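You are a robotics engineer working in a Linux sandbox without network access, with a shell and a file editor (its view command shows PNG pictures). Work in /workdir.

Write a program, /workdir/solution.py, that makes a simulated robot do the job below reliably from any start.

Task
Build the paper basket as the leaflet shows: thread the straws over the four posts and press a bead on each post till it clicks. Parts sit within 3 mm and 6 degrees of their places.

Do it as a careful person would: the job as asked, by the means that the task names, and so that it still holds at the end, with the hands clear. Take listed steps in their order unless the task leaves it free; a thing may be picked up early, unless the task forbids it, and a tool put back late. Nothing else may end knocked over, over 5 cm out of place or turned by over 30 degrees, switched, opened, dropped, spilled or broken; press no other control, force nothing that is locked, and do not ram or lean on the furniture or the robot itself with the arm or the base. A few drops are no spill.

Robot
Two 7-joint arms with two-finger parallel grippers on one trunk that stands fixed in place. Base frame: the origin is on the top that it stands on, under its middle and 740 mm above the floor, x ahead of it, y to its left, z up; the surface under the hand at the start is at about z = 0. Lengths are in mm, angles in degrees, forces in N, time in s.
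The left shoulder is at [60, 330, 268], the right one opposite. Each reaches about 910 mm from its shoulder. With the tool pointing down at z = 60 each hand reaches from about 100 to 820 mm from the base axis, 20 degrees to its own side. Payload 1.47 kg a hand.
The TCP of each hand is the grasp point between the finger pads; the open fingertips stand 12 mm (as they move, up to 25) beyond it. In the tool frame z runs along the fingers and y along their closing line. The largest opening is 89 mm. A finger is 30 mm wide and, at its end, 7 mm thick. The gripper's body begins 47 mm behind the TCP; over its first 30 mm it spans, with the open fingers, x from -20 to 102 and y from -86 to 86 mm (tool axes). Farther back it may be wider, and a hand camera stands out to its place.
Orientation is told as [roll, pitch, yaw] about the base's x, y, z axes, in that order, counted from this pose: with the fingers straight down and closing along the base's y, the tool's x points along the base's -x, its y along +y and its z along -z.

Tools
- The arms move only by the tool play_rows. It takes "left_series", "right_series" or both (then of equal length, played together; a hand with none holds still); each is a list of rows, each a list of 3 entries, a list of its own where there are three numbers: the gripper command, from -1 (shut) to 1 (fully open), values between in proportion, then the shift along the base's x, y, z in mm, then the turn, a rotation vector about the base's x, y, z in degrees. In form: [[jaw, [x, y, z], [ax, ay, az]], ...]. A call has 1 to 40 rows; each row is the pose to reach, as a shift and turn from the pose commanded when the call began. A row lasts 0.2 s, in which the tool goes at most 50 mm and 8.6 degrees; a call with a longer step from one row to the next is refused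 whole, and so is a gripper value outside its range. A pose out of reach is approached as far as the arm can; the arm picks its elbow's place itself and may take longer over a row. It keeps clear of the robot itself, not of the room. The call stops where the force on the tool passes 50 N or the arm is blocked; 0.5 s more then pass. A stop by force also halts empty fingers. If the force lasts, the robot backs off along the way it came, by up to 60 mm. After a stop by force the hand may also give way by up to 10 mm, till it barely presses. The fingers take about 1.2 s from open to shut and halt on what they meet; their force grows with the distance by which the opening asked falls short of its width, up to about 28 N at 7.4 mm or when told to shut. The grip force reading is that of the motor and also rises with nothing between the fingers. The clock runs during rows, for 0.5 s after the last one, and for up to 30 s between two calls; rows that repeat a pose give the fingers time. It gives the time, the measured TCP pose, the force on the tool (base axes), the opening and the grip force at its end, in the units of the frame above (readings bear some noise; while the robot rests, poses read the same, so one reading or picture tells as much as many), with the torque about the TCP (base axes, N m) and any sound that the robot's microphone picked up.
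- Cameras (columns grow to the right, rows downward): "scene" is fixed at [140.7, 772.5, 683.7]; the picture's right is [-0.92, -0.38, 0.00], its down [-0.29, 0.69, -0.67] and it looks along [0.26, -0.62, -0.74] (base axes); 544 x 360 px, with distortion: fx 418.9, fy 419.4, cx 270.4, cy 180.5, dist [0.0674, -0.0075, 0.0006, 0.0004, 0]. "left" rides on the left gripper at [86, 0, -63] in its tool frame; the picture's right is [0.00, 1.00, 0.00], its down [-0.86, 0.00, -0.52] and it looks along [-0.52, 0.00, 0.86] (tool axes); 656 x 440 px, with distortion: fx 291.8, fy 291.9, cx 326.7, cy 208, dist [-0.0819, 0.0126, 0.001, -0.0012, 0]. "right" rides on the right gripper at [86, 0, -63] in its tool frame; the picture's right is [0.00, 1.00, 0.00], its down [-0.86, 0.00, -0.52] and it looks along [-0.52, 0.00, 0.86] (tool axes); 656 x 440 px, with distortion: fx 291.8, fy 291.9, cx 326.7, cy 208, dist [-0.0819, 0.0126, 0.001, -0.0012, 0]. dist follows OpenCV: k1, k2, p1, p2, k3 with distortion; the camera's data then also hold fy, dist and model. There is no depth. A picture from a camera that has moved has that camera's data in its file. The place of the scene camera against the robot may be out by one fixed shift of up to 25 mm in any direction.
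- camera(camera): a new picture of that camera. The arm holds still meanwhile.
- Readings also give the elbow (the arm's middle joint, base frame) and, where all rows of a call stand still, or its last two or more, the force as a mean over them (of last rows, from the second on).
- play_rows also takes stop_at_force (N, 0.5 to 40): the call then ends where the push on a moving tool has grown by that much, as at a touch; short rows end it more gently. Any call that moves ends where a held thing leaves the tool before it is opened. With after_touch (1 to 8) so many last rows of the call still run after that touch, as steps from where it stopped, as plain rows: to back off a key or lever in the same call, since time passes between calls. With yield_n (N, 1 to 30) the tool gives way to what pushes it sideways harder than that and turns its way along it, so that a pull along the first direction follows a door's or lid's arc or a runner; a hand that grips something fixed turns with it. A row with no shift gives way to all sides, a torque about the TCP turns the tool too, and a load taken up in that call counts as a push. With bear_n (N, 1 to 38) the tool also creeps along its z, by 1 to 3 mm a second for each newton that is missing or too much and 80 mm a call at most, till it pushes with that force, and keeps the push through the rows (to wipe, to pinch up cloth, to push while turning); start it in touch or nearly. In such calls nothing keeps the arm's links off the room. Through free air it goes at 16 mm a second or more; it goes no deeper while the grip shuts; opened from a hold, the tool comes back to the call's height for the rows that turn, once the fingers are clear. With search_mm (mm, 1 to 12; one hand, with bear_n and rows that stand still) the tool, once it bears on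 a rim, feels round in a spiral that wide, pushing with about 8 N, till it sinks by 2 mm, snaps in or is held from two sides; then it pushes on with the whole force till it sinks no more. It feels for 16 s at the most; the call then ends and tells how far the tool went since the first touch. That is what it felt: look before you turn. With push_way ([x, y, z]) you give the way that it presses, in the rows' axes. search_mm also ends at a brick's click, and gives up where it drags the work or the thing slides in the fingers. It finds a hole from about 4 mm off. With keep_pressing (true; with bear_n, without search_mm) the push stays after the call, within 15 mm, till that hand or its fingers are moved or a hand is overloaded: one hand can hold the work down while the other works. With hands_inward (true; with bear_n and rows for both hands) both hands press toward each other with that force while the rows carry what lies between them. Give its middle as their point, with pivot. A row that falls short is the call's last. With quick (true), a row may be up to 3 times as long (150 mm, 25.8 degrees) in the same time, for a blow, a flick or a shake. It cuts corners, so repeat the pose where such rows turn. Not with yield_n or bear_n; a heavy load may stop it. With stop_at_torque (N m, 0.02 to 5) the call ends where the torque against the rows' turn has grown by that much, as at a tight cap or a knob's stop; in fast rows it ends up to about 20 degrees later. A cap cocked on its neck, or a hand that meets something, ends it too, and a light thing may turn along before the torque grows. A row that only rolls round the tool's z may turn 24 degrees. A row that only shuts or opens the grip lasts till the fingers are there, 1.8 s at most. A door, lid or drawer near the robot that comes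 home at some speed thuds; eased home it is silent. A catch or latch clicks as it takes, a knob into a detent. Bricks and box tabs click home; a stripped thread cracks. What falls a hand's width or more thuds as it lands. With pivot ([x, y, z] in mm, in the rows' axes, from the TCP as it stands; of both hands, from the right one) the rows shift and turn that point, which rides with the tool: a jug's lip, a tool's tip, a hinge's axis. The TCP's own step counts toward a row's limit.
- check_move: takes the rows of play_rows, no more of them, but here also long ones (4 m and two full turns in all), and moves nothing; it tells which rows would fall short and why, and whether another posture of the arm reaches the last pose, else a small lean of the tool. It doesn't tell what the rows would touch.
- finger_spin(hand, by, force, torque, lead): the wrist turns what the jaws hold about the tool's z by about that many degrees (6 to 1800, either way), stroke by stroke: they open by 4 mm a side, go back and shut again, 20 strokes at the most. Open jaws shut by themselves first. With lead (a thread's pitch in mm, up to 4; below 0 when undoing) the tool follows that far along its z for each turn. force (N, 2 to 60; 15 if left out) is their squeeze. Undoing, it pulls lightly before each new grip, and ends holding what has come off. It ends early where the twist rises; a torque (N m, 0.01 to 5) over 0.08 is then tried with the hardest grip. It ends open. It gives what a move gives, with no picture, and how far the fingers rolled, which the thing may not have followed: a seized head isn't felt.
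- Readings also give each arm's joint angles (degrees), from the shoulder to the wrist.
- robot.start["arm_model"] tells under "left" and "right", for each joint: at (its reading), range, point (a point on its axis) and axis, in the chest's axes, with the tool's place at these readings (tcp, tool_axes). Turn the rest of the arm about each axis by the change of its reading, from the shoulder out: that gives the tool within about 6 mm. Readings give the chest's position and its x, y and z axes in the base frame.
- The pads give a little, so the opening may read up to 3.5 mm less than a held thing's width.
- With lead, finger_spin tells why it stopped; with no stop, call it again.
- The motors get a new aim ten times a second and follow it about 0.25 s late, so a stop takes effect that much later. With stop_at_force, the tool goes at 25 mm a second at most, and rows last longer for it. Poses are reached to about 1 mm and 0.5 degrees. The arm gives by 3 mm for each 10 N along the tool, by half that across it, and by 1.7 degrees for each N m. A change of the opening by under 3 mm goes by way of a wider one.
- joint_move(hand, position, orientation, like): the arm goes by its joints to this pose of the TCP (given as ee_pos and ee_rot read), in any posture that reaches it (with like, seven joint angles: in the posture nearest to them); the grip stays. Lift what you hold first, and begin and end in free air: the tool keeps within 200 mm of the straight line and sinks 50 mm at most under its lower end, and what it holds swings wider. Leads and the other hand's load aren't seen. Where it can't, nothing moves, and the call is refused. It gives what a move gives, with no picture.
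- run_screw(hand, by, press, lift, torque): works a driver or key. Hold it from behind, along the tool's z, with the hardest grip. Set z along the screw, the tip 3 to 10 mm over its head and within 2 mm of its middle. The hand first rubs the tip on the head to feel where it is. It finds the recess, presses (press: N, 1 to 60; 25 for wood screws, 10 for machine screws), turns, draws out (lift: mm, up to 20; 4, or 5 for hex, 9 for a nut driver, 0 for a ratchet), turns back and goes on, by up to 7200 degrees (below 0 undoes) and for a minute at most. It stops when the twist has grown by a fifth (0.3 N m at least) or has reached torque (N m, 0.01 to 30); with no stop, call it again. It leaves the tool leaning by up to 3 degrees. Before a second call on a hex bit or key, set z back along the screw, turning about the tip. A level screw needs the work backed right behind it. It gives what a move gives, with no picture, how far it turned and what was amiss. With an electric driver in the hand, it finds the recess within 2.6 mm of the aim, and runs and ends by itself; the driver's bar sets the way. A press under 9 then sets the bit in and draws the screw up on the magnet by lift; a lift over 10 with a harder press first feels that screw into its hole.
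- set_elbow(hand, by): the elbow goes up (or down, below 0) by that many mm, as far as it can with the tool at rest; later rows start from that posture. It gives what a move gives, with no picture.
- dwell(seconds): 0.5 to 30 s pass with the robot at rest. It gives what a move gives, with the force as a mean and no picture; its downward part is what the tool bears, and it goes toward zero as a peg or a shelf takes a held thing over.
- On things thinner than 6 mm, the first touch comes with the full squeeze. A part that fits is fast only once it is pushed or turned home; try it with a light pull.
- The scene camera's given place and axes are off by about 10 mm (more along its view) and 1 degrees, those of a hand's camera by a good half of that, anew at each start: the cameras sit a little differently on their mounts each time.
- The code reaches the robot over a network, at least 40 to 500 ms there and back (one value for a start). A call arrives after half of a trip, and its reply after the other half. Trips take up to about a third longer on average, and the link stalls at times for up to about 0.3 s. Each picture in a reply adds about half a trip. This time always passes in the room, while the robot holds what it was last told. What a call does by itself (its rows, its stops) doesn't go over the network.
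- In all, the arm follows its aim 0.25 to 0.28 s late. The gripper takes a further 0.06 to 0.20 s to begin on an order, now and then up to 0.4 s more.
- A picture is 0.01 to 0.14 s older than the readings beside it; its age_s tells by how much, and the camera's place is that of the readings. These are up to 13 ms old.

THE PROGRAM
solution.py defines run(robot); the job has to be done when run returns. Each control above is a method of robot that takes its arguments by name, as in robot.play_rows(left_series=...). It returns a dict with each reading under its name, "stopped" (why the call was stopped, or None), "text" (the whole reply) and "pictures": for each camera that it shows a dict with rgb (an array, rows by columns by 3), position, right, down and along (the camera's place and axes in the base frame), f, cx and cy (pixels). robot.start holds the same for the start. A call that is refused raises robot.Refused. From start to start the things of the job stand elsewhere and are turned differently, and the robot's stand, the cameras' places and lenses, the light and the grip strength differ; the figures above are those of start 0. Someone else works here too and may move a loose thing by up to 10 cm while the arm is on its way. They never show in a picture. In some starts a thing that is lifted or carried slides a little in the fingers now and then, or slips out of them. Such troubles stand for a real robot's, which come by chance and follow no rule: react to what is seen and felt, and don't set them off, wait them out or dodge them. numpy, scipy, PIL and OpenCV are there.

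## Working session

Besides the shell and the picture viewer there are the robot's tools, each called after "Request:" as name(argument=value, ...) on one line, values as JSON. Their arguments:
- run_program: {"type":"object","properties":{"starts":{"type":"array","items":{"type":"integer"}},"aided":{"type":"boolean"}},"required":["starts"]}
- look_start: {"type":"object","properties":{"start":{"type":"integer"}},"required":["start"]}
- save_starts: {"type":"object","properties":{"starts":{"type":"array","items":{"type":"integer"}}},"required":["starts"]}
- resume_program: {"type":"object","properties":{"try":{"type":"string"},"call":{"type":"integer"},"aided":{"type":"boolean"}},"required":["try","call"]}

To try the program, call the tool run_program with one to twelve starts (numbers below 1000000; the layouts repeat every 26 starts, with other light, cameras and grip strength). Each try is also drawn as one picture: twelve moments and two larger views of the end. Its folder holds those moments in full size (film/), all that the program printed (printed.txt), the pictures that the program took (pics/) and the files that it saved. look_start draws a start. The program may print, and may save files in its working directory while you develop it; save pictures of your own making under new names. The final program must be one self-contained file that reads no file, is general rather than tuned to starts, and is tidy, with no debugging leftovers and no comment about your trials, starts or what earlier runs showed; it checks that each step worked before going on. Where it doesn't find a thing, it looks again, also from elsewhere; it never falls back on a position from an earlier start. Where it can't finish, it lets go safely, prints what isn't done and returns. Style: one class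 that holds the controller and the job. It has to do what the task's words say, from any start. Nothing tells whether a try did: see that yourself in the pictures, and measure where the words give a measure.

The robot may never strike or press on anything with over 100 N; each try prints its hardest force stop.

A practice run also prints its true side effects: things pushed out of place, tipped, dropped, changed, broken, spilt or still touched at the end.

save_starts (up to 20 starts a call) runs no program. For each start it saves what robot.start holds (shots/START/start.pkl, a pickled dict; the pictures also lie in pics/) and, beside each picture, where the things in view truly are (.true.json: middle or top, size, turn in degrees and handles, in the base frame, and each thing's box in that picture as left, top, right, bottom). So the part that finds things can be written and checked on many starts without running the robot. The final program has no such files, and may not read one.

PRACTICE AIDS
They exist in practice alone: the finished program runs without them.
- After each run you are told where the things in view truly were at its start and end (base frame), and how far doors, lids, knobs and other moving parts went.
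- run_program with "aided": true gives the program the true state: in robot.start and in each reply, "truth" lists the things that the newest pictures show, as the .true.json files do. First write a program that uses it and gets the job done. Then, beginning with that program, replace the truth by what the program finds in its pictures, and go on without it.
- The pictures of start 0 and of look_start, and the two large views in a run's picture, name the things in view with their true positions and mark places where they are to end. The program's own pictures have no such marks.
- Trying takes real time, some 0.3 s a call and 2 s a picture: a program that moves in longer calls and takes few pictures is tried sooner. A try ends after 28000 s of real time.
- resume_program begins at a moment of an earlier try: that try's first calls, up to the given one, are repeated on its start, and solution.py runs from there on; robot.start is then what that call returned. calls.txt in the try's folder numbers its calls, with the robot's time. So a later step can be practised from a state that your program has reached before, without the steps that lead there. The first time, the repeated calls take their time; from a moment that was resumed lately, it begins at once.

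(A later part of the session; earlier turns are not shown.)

```bash
cd /workdir; wc -l main.py; sed -n 1,420p main.py
```

```text
1205 main.py
"""Build the straw basket with the left arm and its hand camera.

The camera's mount is calibrated on the basket's base.  Each part is then found, gripped upright
(parts close to the arm's column are first shifted outward with a leaning hand), measured in the
fingers together with the posts, and lowered by feel.  After any mishap the basket and the table are
looked over, a stray part is put right, and the step is begun anew.

Lengths are in mm, angles in degrees.  A pose of the hand is (x, y, z, yaw, lean, roll); a box is
(middle, axes, half sizes); a part's place in the hand is (x, y, z, pitch, yaw) in the tool's axes.
"""
from itertools import islice, product
from types import SimpleNamespace

import cv2
import numpy as np
from scipy import ndimage
from scipy.optimize import least_squares
from scipy.spatial.transform import Rotation

# The kit, and the leaflet's layers from the bottom up; the first runs from left to right.
LAYERS = ("blue", "black", "purple", "black", "teal")
STRAW_HALF = np.array([64.0, 6.5, 5.5])
BEAD_HALF = np.array([8.5, 8.5, 7.5])
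STRAW_ROUNDING, HOLE_RADIUS = 4.0, 2.6
PLATE_HALF, PLATE_TOP = 66.0, 8.0
POST_OFFSET, POST_RADIUS, POST_TOP = 50.0, 1.9, 77.0
POSTS = POST_OFFSET * np.array([(1, 1, 0), (-1, 1, 0), (-1, -1, 0), (1, -1, 0)])
LAYER_HEIGHT = 2 * STRAW_HALF[2]

# The robot.
COLUMN = np.array([60.0, 330.0])
TOOL_DOWN = np.diag([-1.0, 1.0, -1.0])
FULL_OPENING = 89.0
FINGER_REACH = 25.0
FINGER_HALF_WIDTH = 15.0
TIP_GAP = 2.0
WRIST_LENGTH = 170.0
UPRIGHT_RADIUS = 205.0
SAFE_Z, HIGH_Z = 120.0, 170.0
HOME, HOME_JOINTS = (330.0, 330.0, 300.0), (0, -45, 0, 140, 0, 85, 0)

# The table: the robot stands at its near side, leaflets lean back from the far one, and another kit lies on the right.
STAND_X, LEAFLET_X, OTHER_KIT_Y = 20.0, 430.0, -45.0
MAP_ORIGIN, MAP_SIZE, MAP_Z = np.array([-40.0, -140.0]), (640, 780), 6.0
SURVEY = ((290, 430, 220), (290, 90, 220))
UNKNOWN, TABLE, PLATE, OTHER = range(4)
LABEL = {"blue": 5, "black": 6, "purple": 7, "teal": 8, "bead": 9}
UP = np.array([0.0, 0.0, 1.0])


class Trouble(Exception):
    """A step did not work."""


def turn(yaw, lean=0.0, roll=0.0):
    return Rotation.from_euler("ZYX", [yaw, lean, roll], degrees=True).as_matrix()


def heading(angle):
    return np.array([np.cos(np.radians(angle)), np.sin(np.radians(angle)), 0.0])


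def wrap(angle, period=360.0):
    return (angle + period / 2) % period - period / 2


def polar(point):
    """Distance and bearing of a point from the left arm's column."""
    d = np.asarray(point)[:2] - COLUMN
    return np.hypot(*d), np.degrees(np.arctan2(d[1], d[0]))


def wound(yaw, point):
    """The same yaw, wound so that the wrist's last joint stays in its range at this point."""
    middle = polar(point)[1] - 180
    return middle + wrap(yaw - middle)


def hand_pose(point, yaw, lean=0.0, roll=0.0):
    return np.array([*point, wound(yaw, point), lean, roll])


def at_height(pose, z):
    return np.array([pose[0], pose[1], z, *pose[3:]])


def wrist(pose):
    return pose[:3] + turn(*pose[3:]) @ UP * WRIST_LENGTH


def twist(pose):
    """The hand's yaw, counted from the one at which the camera points to the column."""
    return wrap(pose[3] - polar(wrist(pose))[1] - 180)


def suits_arm(pose):
    """Whether the arm can take a pose without flipping its wrist, and keeps clear of the leaflets in it."""
    place = wrist(pose)
    radius, bearing = polar(place)
    outward = (pose[:3] - place) @ heading(bearing) / WRIST_LENGTH
    return (radius >= UPRIGHT_RADIUS - 15 * pose[4:].any() and abs(twist(pose)) <= 165 and outward < 0.17
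            and place[0] - place[2] < LEAFLET_X - 80)


def way_out(pose, slant):
    """The poses by which the hand leaves a place: a little up, then up and back toward where it leans."""
    near = at_height(pose, pose[2] + 20)
    far = at_height(pose, max(SAFE_Z, near[2] + 1))
    far[:3] += slant * (far[2] - near[2]) * np.tan(np.radians(pose[4])) * heading(pose[3])
    return near, far


def tool_axes(pose):
    return turn(*pose[3:]) @ TOOL_DOWN


def hand_boxes(pose, opening):
    """Boxes round the fingers, their linkage, the gripper's body and the camera."""
    gap = opening / 2
    tip = FINGER_REACH - 13 * (opening / FULL_OPENING) ** 3
    spans = [((-47, -55, -200), (47, 55, -77)), ((20, -18, -110), (104, 18, -47))]
    for side in (-1, 1):
        spans += [((-15, side * gap, tip - 24), (15, side * (gap + 8.5), tip)),
                  ((-16, side * gap, tip - 50), (16, side * (gap + 15), tip - 14)),
                  ((-20, side * (gap - 1), -77), (20, side * (gap + 42), tip - 48))]
    axes = tool_axes(pose)
    return [(pose[:3] + axes @ np.add(a, b) / 2, axes, np.abs(np.subtract(b, a)) / 2) for a, b in spans]


def part_box(kind, middle, yaw):
    """The box of a part that lies flat on the table."""
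    half = BEAD_HALF if kind == "bead" else STRAW_HALF
    return np.array([*middle[:2], half[2]]), turn(yaw), half


def box_yaw(box):
    return np.degrees(np.arctan2(box[1][1, 0], box[1][0, 0]))


def lowest(box):
    middle, axes, half = box
    return middle[2] - np.abs(axes[2]) @ half


def box_distance(points, box):
    """Signed distance of points from a box."""
    middle, axes, half = box
    d = np.abs((points - middle) @ axes) - half
    return np.linalg.norm(np.maximum(d, 0), axis=-1) + np.minimum(d.max(axis=-1), 0)


def hidden(points, eye, boxes, margin=1.5):
    """Which of the points the boxes hide from the eye."""
    result = np.zeros(len(points), bool)
    for middle, axes, half in boxes:
        start, ray = (eye - middle) @ axes, (points - eye) @ axes + 1e-9
        a, b = (-half - margin - start) / ray, (half + margin - start) / ray
        enter, leave = np.minimum(a, b).max(axis=1), np.maximum(a, b).min(axis=1)
        result |= (enter < leave) & (enter < 1) & (leave > 0)
    return result


def colour_labels(image):
    """A label for each pixel of a picture in which the table is (1, 1, 1)."""
    hue, sat, value = cv2.split(cv2.cvtColor(cv2.GaussianBlur(image, (0, 0), 0.7), cv2.COLOR_RGB2HSV))
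    labels = np.full(hue.shape, OTHER, np.uint8)
    labels[sat < 0.22] = TABLE
    labels[(hue > 42) & (hue < 66) & (sat > 0.3)] = LABEL["bead"]
    labels[(hue > 175) & (hue <= 200) & (sat > 0.4)] = LABEL["teal"]
    labels[(hue > 200) & (hue <= 226) & (sat > 0.33)] = PLATE
    labels[(hue > 200) & (hue <= 226) & (sat > 0.73)] = LABEL["blue"]
    labels[(hue > 226) & (hue < 265) & (sat > 0.3)] = LABEL["purple"]
    labels[(value < 0.33) & (value * sat < 0.08)] = LABEL["black"]
    return labels


def sample(image, pixels, mode=cv2.INTER_LINEAR):
    """The image's values at a two-dimensional array of pixels."""
    return cv2.remap(image, pixels.astype(np.float32), None, mode, borderMode=cv2.BORDER_REPLICATE)


def outline(*pieces, slack=1.0):
    """An array of points, each with its tangent, outward normal, colour step across the edge and slack."""
    return np.concatenate([np.stack(np.broadcast_arrays(*piece, slack), axis=1) for piece in pieces])


def circle(middle, radius, angles, step=(0, 0, 0)):
    a = np.radians(angles)
    out = np.stack([np.cos(a), np.sin(a), 0 * a], axis=1)
    return middle + radius * out, np.cross(UP, out), out, step


def bead_edge(middle, eye, step):
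    """The silhouette of an upright bead as the eye sees it, as a piece of an outline."""
    rims = outline(*[circle(middle + UP * z * s, radius, np.arange(0, 360, 10))
                     for radius, z in ((6.65, BEAD_HALF[2]), (8.35, 5.05)) for s in (-1, 1)])
    rays = (rims[:, 0] - eye) @ np.linalg.svd([middle - eye])[2].T
    hull = cv2.convexHull((1000 * rays[:, 1:] / rays[:, :1]).astype(np.float32), returnPoints=False).ravel()
    return rims[hull, 0], rims[hull, 1], rims[hull, 0] - middle, step


def straw_edges(middle, yaw, eye):
    """The two long pieces of the silhouette of a level straw."""
    along = heading(yaw)
    out = np.cross(along, middle - eye)
    out /= np.linalg.norm(out)
    corner = turn(yaw) @ (np.sign(out @ turn(yaw)) * (STRAW_HALF - STRAW_ROUNDING) * [0, 1, 1]) + STRAW_ROUNDING * out
    return [(middle + s * corner + np.linspace(-38, 38, 9)[:, None] * along, along, s * out, (0, 0, 0)) for s in (-1, 1)]


def leaflet_steps():
    """Kind, middle, yaw and half sizes of the parts in the base's axes, in the order of building."""
    steps = []
    for layer, kind in enumerate(LAYERS):
        yaw, z = 90.0 * (layer % 2), PLATE_TOP + (layer + 0.5) * LAYER_HEIGHT
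        steps += [(kind, side * POST_OFFSET * heading(yaw + 90) + z * UP, yaw, STRAW_HALF) for side in (1, -1)]
    z = PLATE_TOP + len(LAYERS) * LAYER_HEIGHT + BEAD_HALF[2]
    steps += [("bead", post + z * UP, 0.0, BEAD_HALF) for post in POSTS]
    return [SimpleNamespace(kind=kind, middle=middle, yaw=yaw, half=half) for kind, middle, yaw, half in steps]


def straws_in(cells):
    """Middle and yaw of each whole straw among the map cells of one colour."""
    found = []
    while len(cells) > 700:
        best = (0, None, None)
        for yaw in range(0, 180, 2):
            across = cells @ heading(yaw + 90)[:2]
            low = across.min()
            counts = np.convolve(np.bincount((across - low).astype(int), minlength=13), np.ones(13), "same")
            if counts.max() > best[0]:
                best = (counts.max(), yaw, low + counts.argmax() + 0.5)
        if best[0] < 700:
            break
        near = np.abs(cells @ heading(best[1] + 90)[:2] - best[2]) < 11
        band, cells = cells[near], cells[~near]
        axis = np.linalg.eigh(np.cov(band.T))[1][:, 1]
        low, high = np.percentile(band @ axis, [1, 99])
        if 116 < high - low < 142 and len(band) > 8 * (high - low):
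            middle = band.mean(axis=0)
            middle += axis * ((low + high) / 2 - middle @ axis)
            found.append((middle, np.degrees(np.arctan2(axis[1], axis[0]))))
    return found


class BasketBuilder:
    def __init__(self, robot):
        self.robot = robot
        self.reading = robot.start
        self.opening = FULL_OPENING
        self.aim = self.measured(self.reading["left_joint angles"][6] - 180 + polar(self.reading["left_ee_pos"])[1])
        self.aim_variance = 0.1
        picture, axes = robot.start["pictures"]["left"], tool_axes(self.aim)
        given = axes.T @ np.array([picture["right"], picture["down"], picture["along"]]).T
        self.mount_axes = Rotation.from_matrix(given).as_matrix()
        self.mount_place = axes.T @ (picture["position"] - self.aim[:3])
        self.mount_error = np.zeros(6)
        self.base = None
        self.placed = []
        self.way = SimpleNamespace(opening=26.0, slant=0)
        self.held = None
        self.clicked = False
        self.left_at = None
        self.regrip_yaw = None
        self.missed = []
        self.map = np.full(MAP_SIZE, UNKNOWN, np.uint8)
        self.cells = np.stack(np.indices(MAP_SIZE), axis=-1) + MAP_ORIGIN

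    # ------------------------------------------------------------------ moving

    def measured(self, yaw_near=None):
        roll, lean, yaw = self.reading["left_ee_rot"]
        yaw_near = self.aim[3] if yaw_near is None else yaw_near
        return np.array([*self.reading["left_ee_pos"], yaw_near + wrap(yaw - yaw_near), lean, roll])

    @staticmethod
    def path(start, goal, step):
        """Poses from start to goal on which the wrist swings round the arm's column."""
        first, last = (np.array([*polar(wrist(pose)), *pose[2:]]) for pose in (start, goal))

        def poses(count):
            for r, bearing, z, *angles in np.linspace(first, last, count + 1):
                place = COLUMN + (r * heading(bearing) - turn(*angles) @ UP * WRIST_LENGTH)[:2]
                yield np.array([*place, z, *angles])

        length = 8 * np.linalg.norm(np.diff([pose[:3] for pose in poses(8)], axis=0), axis=1).max()
        return list(poses(int(max(length / step, np.linalg.norm((last - first)[3:]) / 8)) + 1))[1:]

    def rows(self, poses):
        jaw, back = 2 * self.opening / FULL_OPENING - 1, turn(*self.aim[3:]).T
        rows, last = [], np.zeros(3)
        for pose in poses:
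            vector = Rotation.from_matrix(turn(*pose[3:]) @ back).as_rotvec(degrees=True)
            if np.linalg.norm(vector - last) > 180:
                vector *= 1 - 360 / np.linalg.norm(vector)
            rows.append([jaw, (pose[:3] - self.aim[:3]).tolist(), vector.tolist()])
            last = vector
        return rows

    def notice(self, reading):
        """Take in a reading: a bead may have clicked or sprung off, and a part may have left the fingers."""
        self.reading = reading
        heard = " ".join(line for line in reading["text"].splitlines() if line.startswith("heard"))
        self.clicked = (self.clicked or "snap" in heard) and "pop" not in heard
        if self.held and reading["left_opening"] < self.held.width - 5:
            self.resume_from_here()
            self.left_at = self.aim[:2]
            self.let_go()
            raise Trouble("a part slipped out of the fingers")

    def resume_from_here(self):
        self.aim = self.measured(wound(self.reading["left_ee_rot"][2], self.reading["left_ee_pos"]))
        self.aim_variance = 1.0

    def play(self, poses, **options):
        """Run through the poses; tells whether the hand got to the last one."""
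        for first in range(0, len(poses), 40):
            chunk = poses[first:first + 40]
            self.notice(self.robot.play_rows(left_series=self.rows(chunk), **options))
            if self.reading["stopped"] or "out of reach" in self.reading["text"]:
                self.resume_from_here()
                return False
            # Every landing has its own small error, so the commanded pose is estimated over many.
            noise = min(0.5 + np.linalg.norm(chunk[-1][:3] - self.aim[:3]) / 100, 1.5) ** 2
            gain = self.aim_variance / (self.aim_variance + noise)
            self.aim = chunk[-1].copy()
            self.aim[:3] += gain * (self.reading["left_ee_pos"] - self.aim[:3])
            self.aim_variance = self.aim_variance * (1 - gain) + 0.003
        return True

    def move(self, goal, step=45.0, rest=0, **options):
        return self.play(self.path(self.aim, goal, step) + [goal] * rest, **options)

    def feel_down(self, z, force, step=4.0):
        """Lower the hand to z; tells whether it got there without a touch."""
        return self.move(at_height(self.aim, z), step, stop_at_force=force)

    def route(self, start, goal):
        """Up, across above the posts, and down; a hand that swings round straightens, lest the wrist flip."""
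        stops = [start, at_height(start, max(start[2], SAFE_Z)), at_height(goal, max(goal[2], SAFE_Z)), goal]
        if twist(start) * twist(goal) < 0 and np.abs([*start[4:], *goal[4:]]).max() > 16:
            share = twist(start) / (twist(start) - twist(goal))
            first, last = (np.array([*polar(wrist(pose)), pose[2]]) for pose in stops[1:3])
            radius, bearing, z = first + share * (last - first)
            stops.insert(2, hand_pose((*(COLUMN + max(radius, 240) * heading(bearing)[:2]), z), bearing - 180))
        return [pose for a, b in zip(stops, stops[1:]) if np.abs(a - b).max() > 0.01 for pose in self.path(a, b, 45.0)]

    def travel(self, goal):
        """Go to a pose; if the arm's posture stands in the way, that is put in order first."""
        for _ in range(3):
            if self.play(self.route(self.aim, goal) + [goal]):
                return
            if not self.reading["stopped"]:
                self.reset_posture()
            elif "left the tool" not in self.reading["stopped"]:
                break
        raise Trouble("the hand could not get to where it was sent")

    def reset_posture(self):
        """High above the table, bring the elbow back over the column and the wrist to its usual side."""
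        self.move(at_height(self.aim, max(self.aim[2], HIGH_Z + 30)))
        self.play(self.route(self.aim, hand_pose(HOME, -180)))
        for shift in ((0, 0, 0), (40, 0, 120), (0, 120, 200)):
            try:
                self.reading = self.robot.joint_move(hand="left", position=np.add(HOME, shift).tolist(),
                                                     orientation=[0, 0, 180], like=list(HOME_JOINTS))
            except self.robot.Refused:
                continue
            self.resume_from_here()
            return

    def in_reach(self, way):
        near, far = way_out(way.pose, way.slant)
        poses = self.route(self.aim, far)
        poses = poses[::len(poses) // 30 + 1] + [far] + self.path(far, near, 45.0) + [way.pose]
        return "fall short" not in self.robot.check_move(left_series=self.rows(poses))["text"]

    def withdraw(self, slant=0):
        near, far = way_out(self.aim, slant)
        self.play(self.path(self.aim, near, 15.0) + self.path(near, far, 45.0))

    def grip(self, opening):
        self.opening = opening
        self.notice(self.robot.play_rows(left_series=self.rows([self.aim] * 2)))
        return self.reading["left_opening"]

    def let_go(self):
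        self.held = None
        self.grip(self.way.opening)
        self.withdraw(self.way.slant)

    def park_right_arm(self):
        shift = np.array([300.0, -300.0, 350.0]) - self.reading["right_ee_pos"]
        count = int(np.linalg.norm(shift) / 45) + 1
        self.reading = self.robot.play_rows(
            right_series=[[1, (shift * (i + 1) / count).tolist(), [0, 0, 0]] for i in range(count)])

    # ------------------------------------------------------------------ seeing

    def camera_pose(self, view, error=None):
        error = self.mount_error if error is None else error
        axes = view.axes @ self.mount_axes @ Rotation.from_rotvec(error[3:], degrees=True).as_matrix()
        return view.pose[:3] + view.axes @ (self.mount_place + error[:3]), axes

    def project(self, view, points, error=None):
        """Pixels of points; those that the lens cannot show land far outside the picture."""
        eye, axes = self.camera_pose(view, error)
        seen = (points - eye) @ axes
        x, y = (np.clip(seen[..., i] / np.maximum(seen[..., 2], 1e-3), -2, 2) for i in (0, 1))
        lens = view.lens
        k1, k2, p1, p2, k3 = lens["dist"]
        r = x * x + y * y
        gain = 1 + r * (k1 + r * (k2 + r * k3))
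        return np.stack([lens["cx"] + lens["f"] * (x * gain + 2 * p1 * x * y + p2 * (r + 2 * x * x)),
                         lens["cy"] + lens["fy"] * (y * gain + p1 * (r + 2 * y * y) + 2 * p2 * x * y)], axis=-1)

    @staticmethod
    def in_picture(view, pixels, margin=3):
        return ((pixels > margin) & (pixels < np.array(view.labels.shape[::-1]) - margin - 1)).all(axis=-1)
```

```bash
cd /workdir; sed -n 420,830p main.py
```

```text
    def look(self):
        picture = self.robot.camera(camera="left")["pictures"]["left"]
        pose = self.measured()
        view = SimpleNamespace(lens=picture, pose=pose, axes=tool_axes(pose), labels=picture["rgb"][..., 0],
                               hand=hand_boxes(pose, self.reading["left_opening"])[2:])
        if self.held:
            view.hand.append(self.held_box(pose, 1.0))
        floor = np.dstack([self.cells[160:480:5, 120:680:5], np.zeros((64, 112))]).reshape(-1, 3)
        pixels = self.project(view, floor)
        pixels = pixels[self.in_picture(view, pixels) & ~hidden(floor, self.camera_pose(view)[0], view.hand)]
        colours = picture["rgb"][tuple(pixels.astype(int).T[::-1])] if len(pixels) > 200 else picture["rgb"][::4, ::4]
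        colours = colours.reshape(-1, 3).astype(np.float32)
        grey = colours[(np.ptp(colours, axis=1) < 0.25 * colours.max(axis=1)) & (colours.min(axis=1) > 45)]
        grey = grey[grey.sum(axis=1) >= np.percentile(grey.sum(axis=1), 30)] if len(grey) else colours
        view.image = picture["rgb"].astype(np.float32) / np.median(grey, axis=0)
        view.labels = colour_labels(view.image)
        return view

    def from_above(self, view, z, boxes=(), step=1):
        """The view's labels on the cells of the map, lifted to a height."""
        eye = self.camera_pose(view)[0]
        cells = self.cells[::step, ::step]
        points = np.dstack([cells, np.full(cells.shape[:2], z)])
        pixels = self.project(view, points)
        coarse = points[::2, ::2]
        covered = hidden(coarse.reshape(-1, 3), eye, view.hand + list(boxes), 2.5).reshape(coarse.shape[:2])
        good = self.in_picture(view, pixels) & ~np.kron(covered, np.ones((2, 2), bool))
        good &= np.linalg.norm(cells - eye[:2], axis=-1) < 1.45 * eye[2]
        return np.where(good, sample(view.labels, pixels, cv2.INTER_NEAREST), UNKNOWN).astype(np.uint8)

    def chart(self, view):
        """Enter what the view shows of the table in the map."""
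        seen = self.from_above(view, MAP_Z, self.placed_boxes() + self.post_boxes())
        self.map = np.where(seen == UNKNOWN, self.map, seen)
        return seen

    def loose_parts(self, kind, labels=None):
        """The boxes of the parts of one kind that lie on the table."""
        mask = (self.map if labels is None else labels) == LABEL[kind]
        cells = np.column_stack([self.cells[mask], np.full(mask.sum(), PLATE_TOP / 2)])
        mask[mask] = box_distance(cells, self.plate_box()) > 2
        mask = cv2.morphologyEx(mask.astype(np.uint8), cv2.MORPH_OPEN, np.ones((3, 3), np.uint8))
        count, groups, stats, _ = cv2.connectedComponentsWithStats(
            cv2.morphologyEx(mask, cv2.MORPH_CLOSE, np.ones((7, 7), np.uint8)))
        found = []
        for group in range(1, count):
            area = stats[group, cv2.CC_STAT_AREA]
            if area < 150:
                continue
            cells = self.cells[groups == group]
            x, y = cells.mean(axis=0)
            if kind != "bead":
                found += straws_in(cells)
            elif 190 < area < 520 and stats[group, 2:4].max() < 31 and x < LEAFLET_X + 70 and y > OTHER_KIT_Y:
                found.append(((x, y), 0.0))
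        return [part_box(kind, middle, yaw) for middle, yaw in found if middle[0] > STAND_X]

    def find_edges(self, view, edge, window):
        """For each point of an outline: whether an edge is near, its pixel and the outline's normal."""
        points, tangents, normals, steps = edge.transpose(1, 0, 2)[:4]
        pixels = self.project(view, points)
        along = self.project(view, points + 0.1 * tangents) - pixels
        along /= np.linalg.norm(along, axis=1, keepdims=True) + 1e-12
        out = along[:, ::-1] * [-1, 1]
        out *= np.sign(np.sum((self.project(view, points + 0.1 * normals) - pixels) * out, axis=1))[:, None]
        offsets = np.arange(-window - 1, window + 1.01, 0.5)
        line = pixels[:, None] + offsets[:, None] * out[:, None]
        profile = sum(sample(view.image, line + d * along[:, None]) for d in (-0.7, 0, 0.7)) / 3
        drop = profile[:, :-2] - profile[:, 2:]
        strength = np.where(steps.any(axis=1)[:, None], np.einsum("nsc,nc->ns", drop, steps), np.linalg.norm(drop, axis=2))
        strength = cv2.GaussianBlur(strength.astype(np.float32), (5, 1), 1.0)
        peak = strength[:, 1:-1].argmax(axis=1) + 1
        before, top, after = (strength[np.arange(len(peak)), peak + d] for d in (-1, 0, 1))
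        offset = offsets[peak + 1] + 0.25 * (before - after) / np.minimum(before - 2 * top + after, -1e-6)
        good = (top > 0.02) & (top >= before) & (top >= after) & self.in_picture(view, pixels)
        return good, pixels + offset[:, None] * out, out

    def fit(self, views, guess, outline_of, place, windows, prior, mount=False):
        """Fit the numbers that place an outline in the views.

        outline_of(view, numbers) gives the visible outline in the thing's own axes, place(view, numbers)
        these axes and their origin, and prior(numbers) further residuals.  With mount, the last six
        numbers are the camera mount's error.  Gives the numbers and how many points fit, of how many.
        """
        numbers, kept = np.array(guess, float), self.mount_error
        for window in windows:
            matches, total = [], 0
            if mount:
                self.mount_error = numbers[-6:]
            for view in views:
                own = outline_of(view, numbers)
                origin, axes = place(view, numbers)
                total += len(own)
                if len(own):
                    edge = np.hstack([own[:, :3] @ axes.T, own[:, 3:]])
                    edge[:, 0] += origin
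                    good, pixels, out = self.find_edges(view, edge, window)
                    matches.append((view, own[good, 0], pixels[good], out[good] / np.minimum(own[good, 4, :1], max(1, 8 / window))))
            self.mount_error = kept
            if sum(len(match[1]) for match in matches) < 8:
                return numbers, 0, max(total, 1)

            def misses(n):
                parts = []
                for view, points, pixels, out in matches:
                    origin, axes = place(view, n)
                    shown = self.project(view, origin + points @ axes.T, n[-6:] if mount else None)
                    parts.append(np.sum((shown - pixels) * out, axis=1))
                return np.concatenate(parts)

            scale = max(0.35, window / 8)
            numbers = least_squares(lambda n: np.concatenate([np.arcsinh(misses(n) / scale), prior(n)]), numbers,
                                    x_scale="jac", max_nfev=12, xtol=1e-5, ftol=1e-4).x
        return numbers, int(np.sum(np.abs(misses(numbers)) < 0.8)), total

    # ------------------------------------------------------------------ the basket

    def on_base(self, point, base=None):
        x, y, yaw = self.base if base is None else base[:3]
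        return np.array([x, y, 0]) + turn(yaw) @ point

    def plate_box(self):
        return self.on_base(UP * PLATE_TOP / 2), turn(self.base[2]), np.array([PLATE_HALF, PLATE_HALF, PLATE_TOP / 2])

    def post_boxes(self):
        half = np.array([POST_RADIUS, POST_RADIUS, POST_TOP / 2])
        return [(self.on_base(post + UP * half[2]), np.eye(3), half) for post in POSTS]

    def placed_boxes(self, base=None, steps=None):
        base = self.base if base is None else base
        return [(self.on_base(step.middle, base), turn(base[2] + step.yaw), step.half)
                for step in (self.placed if steps is None else steps)]

    def held_box(self, pose, margin=0.0):
        origin, axes = self.place_in_hand(SimpleNamespace(pose=pose, axes=tool_axes(pose)), self.held.place)
        return origin, axes, self.held.half + margin

    def shown(self, view, points, base, steps=None):
        """Which of the points, given in the base's axes, the view shows."""
        points = self.on_base(np.zeros(3), base) + points @ turn(base[2]).T
        boxes = view.hand + self.placed_boxes(base, steps)
        return self.in_picture(view, self.project(view, points)) & ~hidden(points, self.camera_pose(view)[0], boxes)

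    def base_outline(self, view, base):
        """What the view shows of the posts, the plate's edges and, with more slack, the uppermost parts."""
        eye = (self.camera_pose(view)[0] - self.on_base(np.zeros(3), base)) @ turn(base[2])
        heights = np.concatenate([np.arange(12, 52, 4), np.arange(52, 74.1)])[:, None]
        radii = np.interp(heights, [POST_TOP - 5.5, POST_TOP], [POST_RADIUS, 0.6])
        edges = []
        for i, post in enumerate(POSTS):
            out, along = heading(90 * i), heading(90 * i + 90)
            rim = out * (PLATE_HALF - 0.2) + np.linspace(-62, 62, 32)[:, None] * along
            face = view.lens["f"] * PLATE_TOP * ((eye - rim) @ out) / np.sum((eye - rim) ** 2, axis=1)
            blurred = (face > 0.8) & (face < 4)
            side = np.cross(UP, post - eye) / np.linalg.norm((post - eye)[:2])
            edges += [outline((rim[~blurred] + UP * (PLATE_TOP - 0.6), along, out, (-1, 0, 1))),
                      outline((rim[blurred] + UP * PLATE_TOP * 0.45, along, out, (-1, 0, 1)), slack=2),
                      outline(*[(post + heights * UP + s * radii * side, UP, s * side, (1, 0, -1)) for s in (-1, 1)])]
        edges = [edge[self.shown(view, edge[:, 0], base)] for edge in [np.concatenate(edges)]]
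        for step in self.placed[min(len(self.placed), 2 * len(LAYERS)) - 4:] if len(self.placed) > 4 else []:
            pieces = [bead_edge(step.middle, eye, (0.5, 0.5, -1))] if step.kind == "bead" else straw_edges(step.middle, step.yaw, eye)
            edge = outline(*pieces, slack=2.5)
            higher = [other for other in self.placed if other.middle[2] > step.middle[2]]
            edges.append(edge[self.shown(view, edge[:, 0], base, higher)])
        return np.concatenate(edges)

    def place_base(self, view, base):
        return self.on_base(np.zeros(3), base), turn(base[2])

    def spot_base(self, view):
        """The base's rough pose, from the colours of the plate and of the uppermost straws."""
        patches = [(PLATE, 1, UP * PLATE_TOP, 0.0, (PLATE_HALF, PLATE_HALF))]
        patches += [(LABEL[step.kind], 3, step.middle, step.yaw, step.half[:2])
                    for step in self.placed if step.kind != "bead"][-4:]
        scores = []
        for label, weight, middle, _, _ in patches:
            seen = self.from_above(view, middle[2], step=2)
            scores.append(weight * ((seen == label) - 1.5 * (seen == TABLE)).astype(np.float32))
        offsets = (np.stack(np.indices((101, 101)), axis=-1) - 50) * 2.0
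        best = (500, None)
        for swing in range(-99, 100, 3) if self.placed else range(-45, 45, 3):
            yaw, match = swing + (-90.0 if self.base is None else self.base[2]), -4 * abs(swing)
            for score, (_, _, middle, own_yaw, half) in zip(scores, patches):
                inside = np.abs((offsets @ turn(yaw)[:2, :2] - middle[:2]) @ turn(own_yaw)[:2, :2]) < half
                match += cv2.filter2D(score, -1, inside.all(axis=-1).astype(np.float32), borderType=cv2.BORDER_CONSTANT)
            if match.max() > best[0]:
                i, j = np.unravel_index(match.argmax(), match.shape)
                best = (match.max(), np.array([*self.cells[2 * i, 2 * j], yaw]))
        return best[1]

    def locate_base(self, view, guess, share=0.7):
        """Measure the base in the view; tells whether this share of its outline shows within a few mm of the guess."""
        best = (share, None)
        for windows in ((4, 2.5), (12, 6, 3, 2.5)):
            base, good, total = self.fit([view], guess, self.base_outline, self.place_base, windows, lambda b: (b - guess) / 5)
            if good > 25 and good / total > best[0]:
                best = (good / total, base)
            if best[0] > 0.85:
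                break
        if best[1] is not None:
            self.base = best[1]
        return best[1] is not None

    def find_base(self):
        """Look for the base anew, from above and from several sides."""
        for yaw in (-90, -270, -180):
            radius, bearing = polar(self.base)
            self.travel(hand_pose((*(COLUMN + max(radius, 240) * heading(bearing)[:2]), 190), bearing + yaw, 15))
            view = self.look()
            guess = self.spot_base(view)
            if guess is not None and self.locate_base(view, guess):
                self.chart(view)
                return
        raise Trouble("the base was lost from sight")

    def calibrate(self):
        """Find the base and, from views all round it, the error of the camera's mount."""
        self.base = None
        for point in ((340, 260), (300, 420), (300, 100)):
            self.travel(hand_pose((*point, 230), -90))
            views = [self.look()]
            self.base = self.spot_base(views[0])
            if self.base is not None:
                break
        else:
            return False
        radius, bearing = polar(self.base)
        middle = COLUMN + max(radius, 240) * heading(bearing)[:2]
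        poses = [hand_pose((*middle, z), bearing + yaw, lean) for z, yaw, lean in ((125, -280, 0), (190, -180, 15), (125, -80, 0))]
        for pose in poses + [hand_pose(point, -90) for point in SURVEY]:
            self.travel(pose)
            views.append(self.look())
        numbers = guess = np.concatenate([self.base, np.zeros(6)])
        for some, windows in ((views[:4], (26, 16, 8, 4)), (views, (8, 4, 2.5))):
            numbers, good, total = self.fit(some, numbers, self.base_outline, self.place_base, windows,
                                            lambda n: (n - guess) / [50, 50, 50, 8, 8, 8, 1, 1, 1], mount=True)
        if good < 0.75 * total:
            return False
        self.base, self.mount_error = numbers[:3], numbers[3:]
        for view in views:
            self.chart(view)
        return True

    def survey(self, yaw):
        for point in SURVEY:
            self.travel(hand_pose(point, yaw))
            self.chart(self.look())

    # ------------------------------------------------------------------ picking up and laying down

    def obstacles(self, own):
        """Points on everything round a box that is to be gripped; foreign things count as tall."""
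        near = np.linalg.norm(self.cells - own[0][:2], axis=-1) < 190
        points = []
        for mask, size, height in ((self.map > TABLE, 3, 11.0), (self.map == OTHER, 9, 45.0)):
            mask = cv2.morphologyEx((mask & near).astype(np.uint8), cv2.MORPH_OPEN, np.ones((size, size), np.uint8)) > 0
            mask[::2] = mask[:, ::2] = False
            low = np.column_stack([self.cells[mask], np.full(mask.sum(), 11.0)])
            points.append(low[(box_distance(low, own) > 4) & (box_distance(low, self.plate_box()) > 4)] + UP * (height - 11))
        for middle, axes, half in [self.plate_box()] + self.post_boxes() + self.placed_boxes():
            grid = np.meshgrid(*[np.linspace(-h, h, int(h / 3) + 2) for h in half])
            points.append(middle + np.stack(grid, axis=-1).reshape(-1, 3) @ axes.T)
        return np.concatenate(points)

    @staticmethod
    def room_for(way, part, obstacles):
        """How near the hand comes to the obstacles, and a part that is lifted along a slant."""
        room = min(box_distance(obstacles, box).min() for box in hand_boxes(way.pose, way.opening))
        tall = obstacles[obstacles[:, 2] > 15]
        for pose in np.linspace(*way_out(way.pose, way.slant), 5):
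            carried = [(part[0] + (pose - way.pose)[:3], *part[1:])] * way.slant
            room = min(room, *[box_distance(tall, box).min() for box in hand_boxes(pose, way.opening) + carried])
        return room

    @staticmethod
    def grip_pose(part, yaw, lean, shift):
        """The hand's pose for a grip this far from a part's middle, toward where the hand leans."""
        middle, axes, half = part
        tip = middle + shift * np.cross(heading(yaw + 90), axes[:, 2])
        tip[2] = max(tip[2] - half[2], 0) + TIP_GAP
        if lean:
            tip -= FINGER_HALF_WIDTH * turn(yaw, lean)[:, 0]
        return hand_pose(tip + turn(yaw, lean) @ UP * FINGER_REACH, yaw, lean)

    def grip_yaws(self, kind, part):
        """The yaws at which a part can be gripped, each with its cost; a bead that is being turned over has its own."""
        if kind != "bead":
            return [(box_yaw(part), 0), (box_yaw(part) + 180, 0)]
        if self.regrip_yaw is None:
            return [(self.base[2] + yaw, 0) for yaw in range(0, 360, 15)]
        return [(self.regrip_yaw + off, 1.5 * abs(wrap(off, 180)) + 15 * (abs(off) > 90)) for off in range(-180, 180, 15)]

    def grips(self, kind, part):
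        """Ways to grip a part, the best first; the upright ones near its middle serve for mounting it."""
        obstacles = self.obstacles(part)
        shifts = (-6, 0, 9) if kind == "bead" else (0, 25, -25, 50, -50)
        ways = []
        for (lean, slant), shift in product(((0, 0), (20, 0), (35, 1), (35, 0), (50, 1), (50, 0)), shifts):
            if ways and min(way.cost for way in ways) < 20:
                break
            if lean and shift and kind == "bead":
                continue
            for yaw, cost in self.grip_yaws(kind, part):
                pose = self.grip_pose(part, yaw, lean, shift)
                if not suits_arm(pose):
                    continue
                cost += (40 * (lean != 0 or abs(shift) > 10) + lean / 5 + abs(shift) / 20 - 3 * slant
                         + max(0, 235 - polar(wrist(pose))[0]) / 3 * (lean != 0)
                         + max(0, abs(twist(pose)) - 125) / 3 + abs(pose[3] - self.aim[3]) / 90
                         + 25 * sum(np.abs(pose - other).max() < 7 for other in self.missed))
                for play in (13, 8):
                    way = SimpleNamespace(pose=pose, opening=2 * part[2][1] + play, shift=shift, slant=slant)
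                    room = self.room_for(way, part, obstacles)
                    way.cost = cost + 8 * max(0, 3 - room) + 13 - play
                    ways.append(way)
                    if room > 3:
                        break
        return sorted(ways, key=lambda way: way.cost)

    def choose_grip(self, kind, part):
        joints = self.reading["left_joint angles"]
        ways = self.grips(kind, part)[:30]
        for reset in (abs(joints[2]) > 65 or joints[5] < 0, True):
            if reset:
                self.reset_posture()
            for way in filter(self.in_reach, ways):
                return way
        self.missed.append(self.grip_pose(part, 0, 0, 0))
        raise Trouble(f"a {kind} part lies out of reach")

    def find(self, kind, goal):
        """The box of the part that was let go last, else of the handiest; the table is searched if the map has none."""
        def handiness(part):
            misses = sum(box_distance(pose[:3], part) < 30 for pose in self.missed)
            if self.left_at is not None:
                return -np.linalg.norm(part[0][:2] - self.left_at) - 100 * misses
            return min(polar(part[0])[0], 260) - np.linalg.norm(part[0][:2] - goal[:2]) / 5 - 100 * misses

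        for yaw in (None, -90, -270, -180):
            if yaw is not None:
                self.survey(yaw)
            parts = self.loose_parts(kind)
            if parts:
                return max(parts, key=handiness)
        raise Trouble(f"no {kind} part is to be seen")

    def approach(self, kind, part):
        """Come above a loose part and look at it from there; gives its box and the way to grip it."""
        for attempt in range(4):
            way = self.choose_grip(kind, part)
            self.opening = way.opening
            self.travel(way_out(way.pose, way.slant)[1])
            view = self.look()
            if attempt == 0 and len(self.base_outline(view, self.base)) > 90 and not self.locate_base(view, self.base):
                self.find_base()
                continue
            expected = part[0]
            part = min(self.loose_parts(kind, self.chart(view)), key=lambda seen: np.linalg.norm(seen[0] - expected), default=None)
            if part is None:
                self.missed.append(way.pose)
                break
            swing = 0 if kind == "bead" else wrap(box_yaw(part) - way.pose[3], 180)
            if np.linalg.norm(part[0] - expected) < 8 and abs(swing) < 8:
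                way.pose = self.grip_pose(part, way.pose[3] + swing, way.pose[4], way.shift)
                return part, way
        raise Trouble(f"a {kind} part is not where it was")

    def take(self, kind, part, way):
        """Go down on a part, grip it and lift it."""
        middle, axes, half = part
        self.way = way
        near = way_out(way.pose, way.slant)[0]
        self.play(self.path(self.aim, near, 15.0) + self.path(near, way.pose, 5.0), stop_at_force=4)
        width = self.grip(0.0) if np.linalg.norm((self.measured() - way.pose)[:3]) < 4 else 0.0
        if not -4.5 < width - 2 * half[1] < 3.5:
            self.missed.append(way.pose)
            self.let_go()
            raise Trouble(f"the fingers missed a {kind} part")
        pose = self.measured()
        x, _, z = (middle - pose[:3]) @ tool_axes(pose)
        down = -axes[:, 2] @ tool_axes(way.pose)
        place = np.array([x, 0, z, np.degrees(np.arctan2(down[0], down[2])), 0])
        self.held = SimpleNamespace(kind=kind, place=place, half=half, width=width, felt=False, unsure=False)
        self.regrip_yaw = None
        self.map[box_distance(np.dstack([self.cells, np.full(MAP_SIZE, MAP_Z)]), part) < 5] = TABLE
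        self.withdraw(way.slant)

    def fetch(self, kind, goal):
        """Come to hold a part of a kind upright at its middle."""
        for _ in range(4):
            self.take(kind, *self.approach(kind, self.find(kind, goal)))
            if self.way.pose[4] == 0 and abs(self.way.shift) < 10:
                return
            self.lay_down()
        raise Trouble(f"no {kind} part could be gripped upright")

    def gripped_sideways(self):
        """Whether the fingers close along the held part's holes, as its width tells."""
        return self.held.width < self.held.half[1] + self.held.half[2] - 0.3

    def resting_pose(self, point, yaw, roll):
        """The hand's pose with the held part over a point, as level as can be, and all but on the table."""
        lean = np.clip(wrap(-self.held.place[3] - 25, 180) + 25, -20, 65)
        pose = hand_pose((*point, 0), yaw, lean, roll)
        part = self.held_box(pose)
        drop = min(lowest(part), *[lowest(box) - 1.5 for box in hand_boxes(pose, self.way.opening)])
        pose[:3] += [*(point - part[0][:2]), -drop]
        return pose

    def free_spots(self):
```

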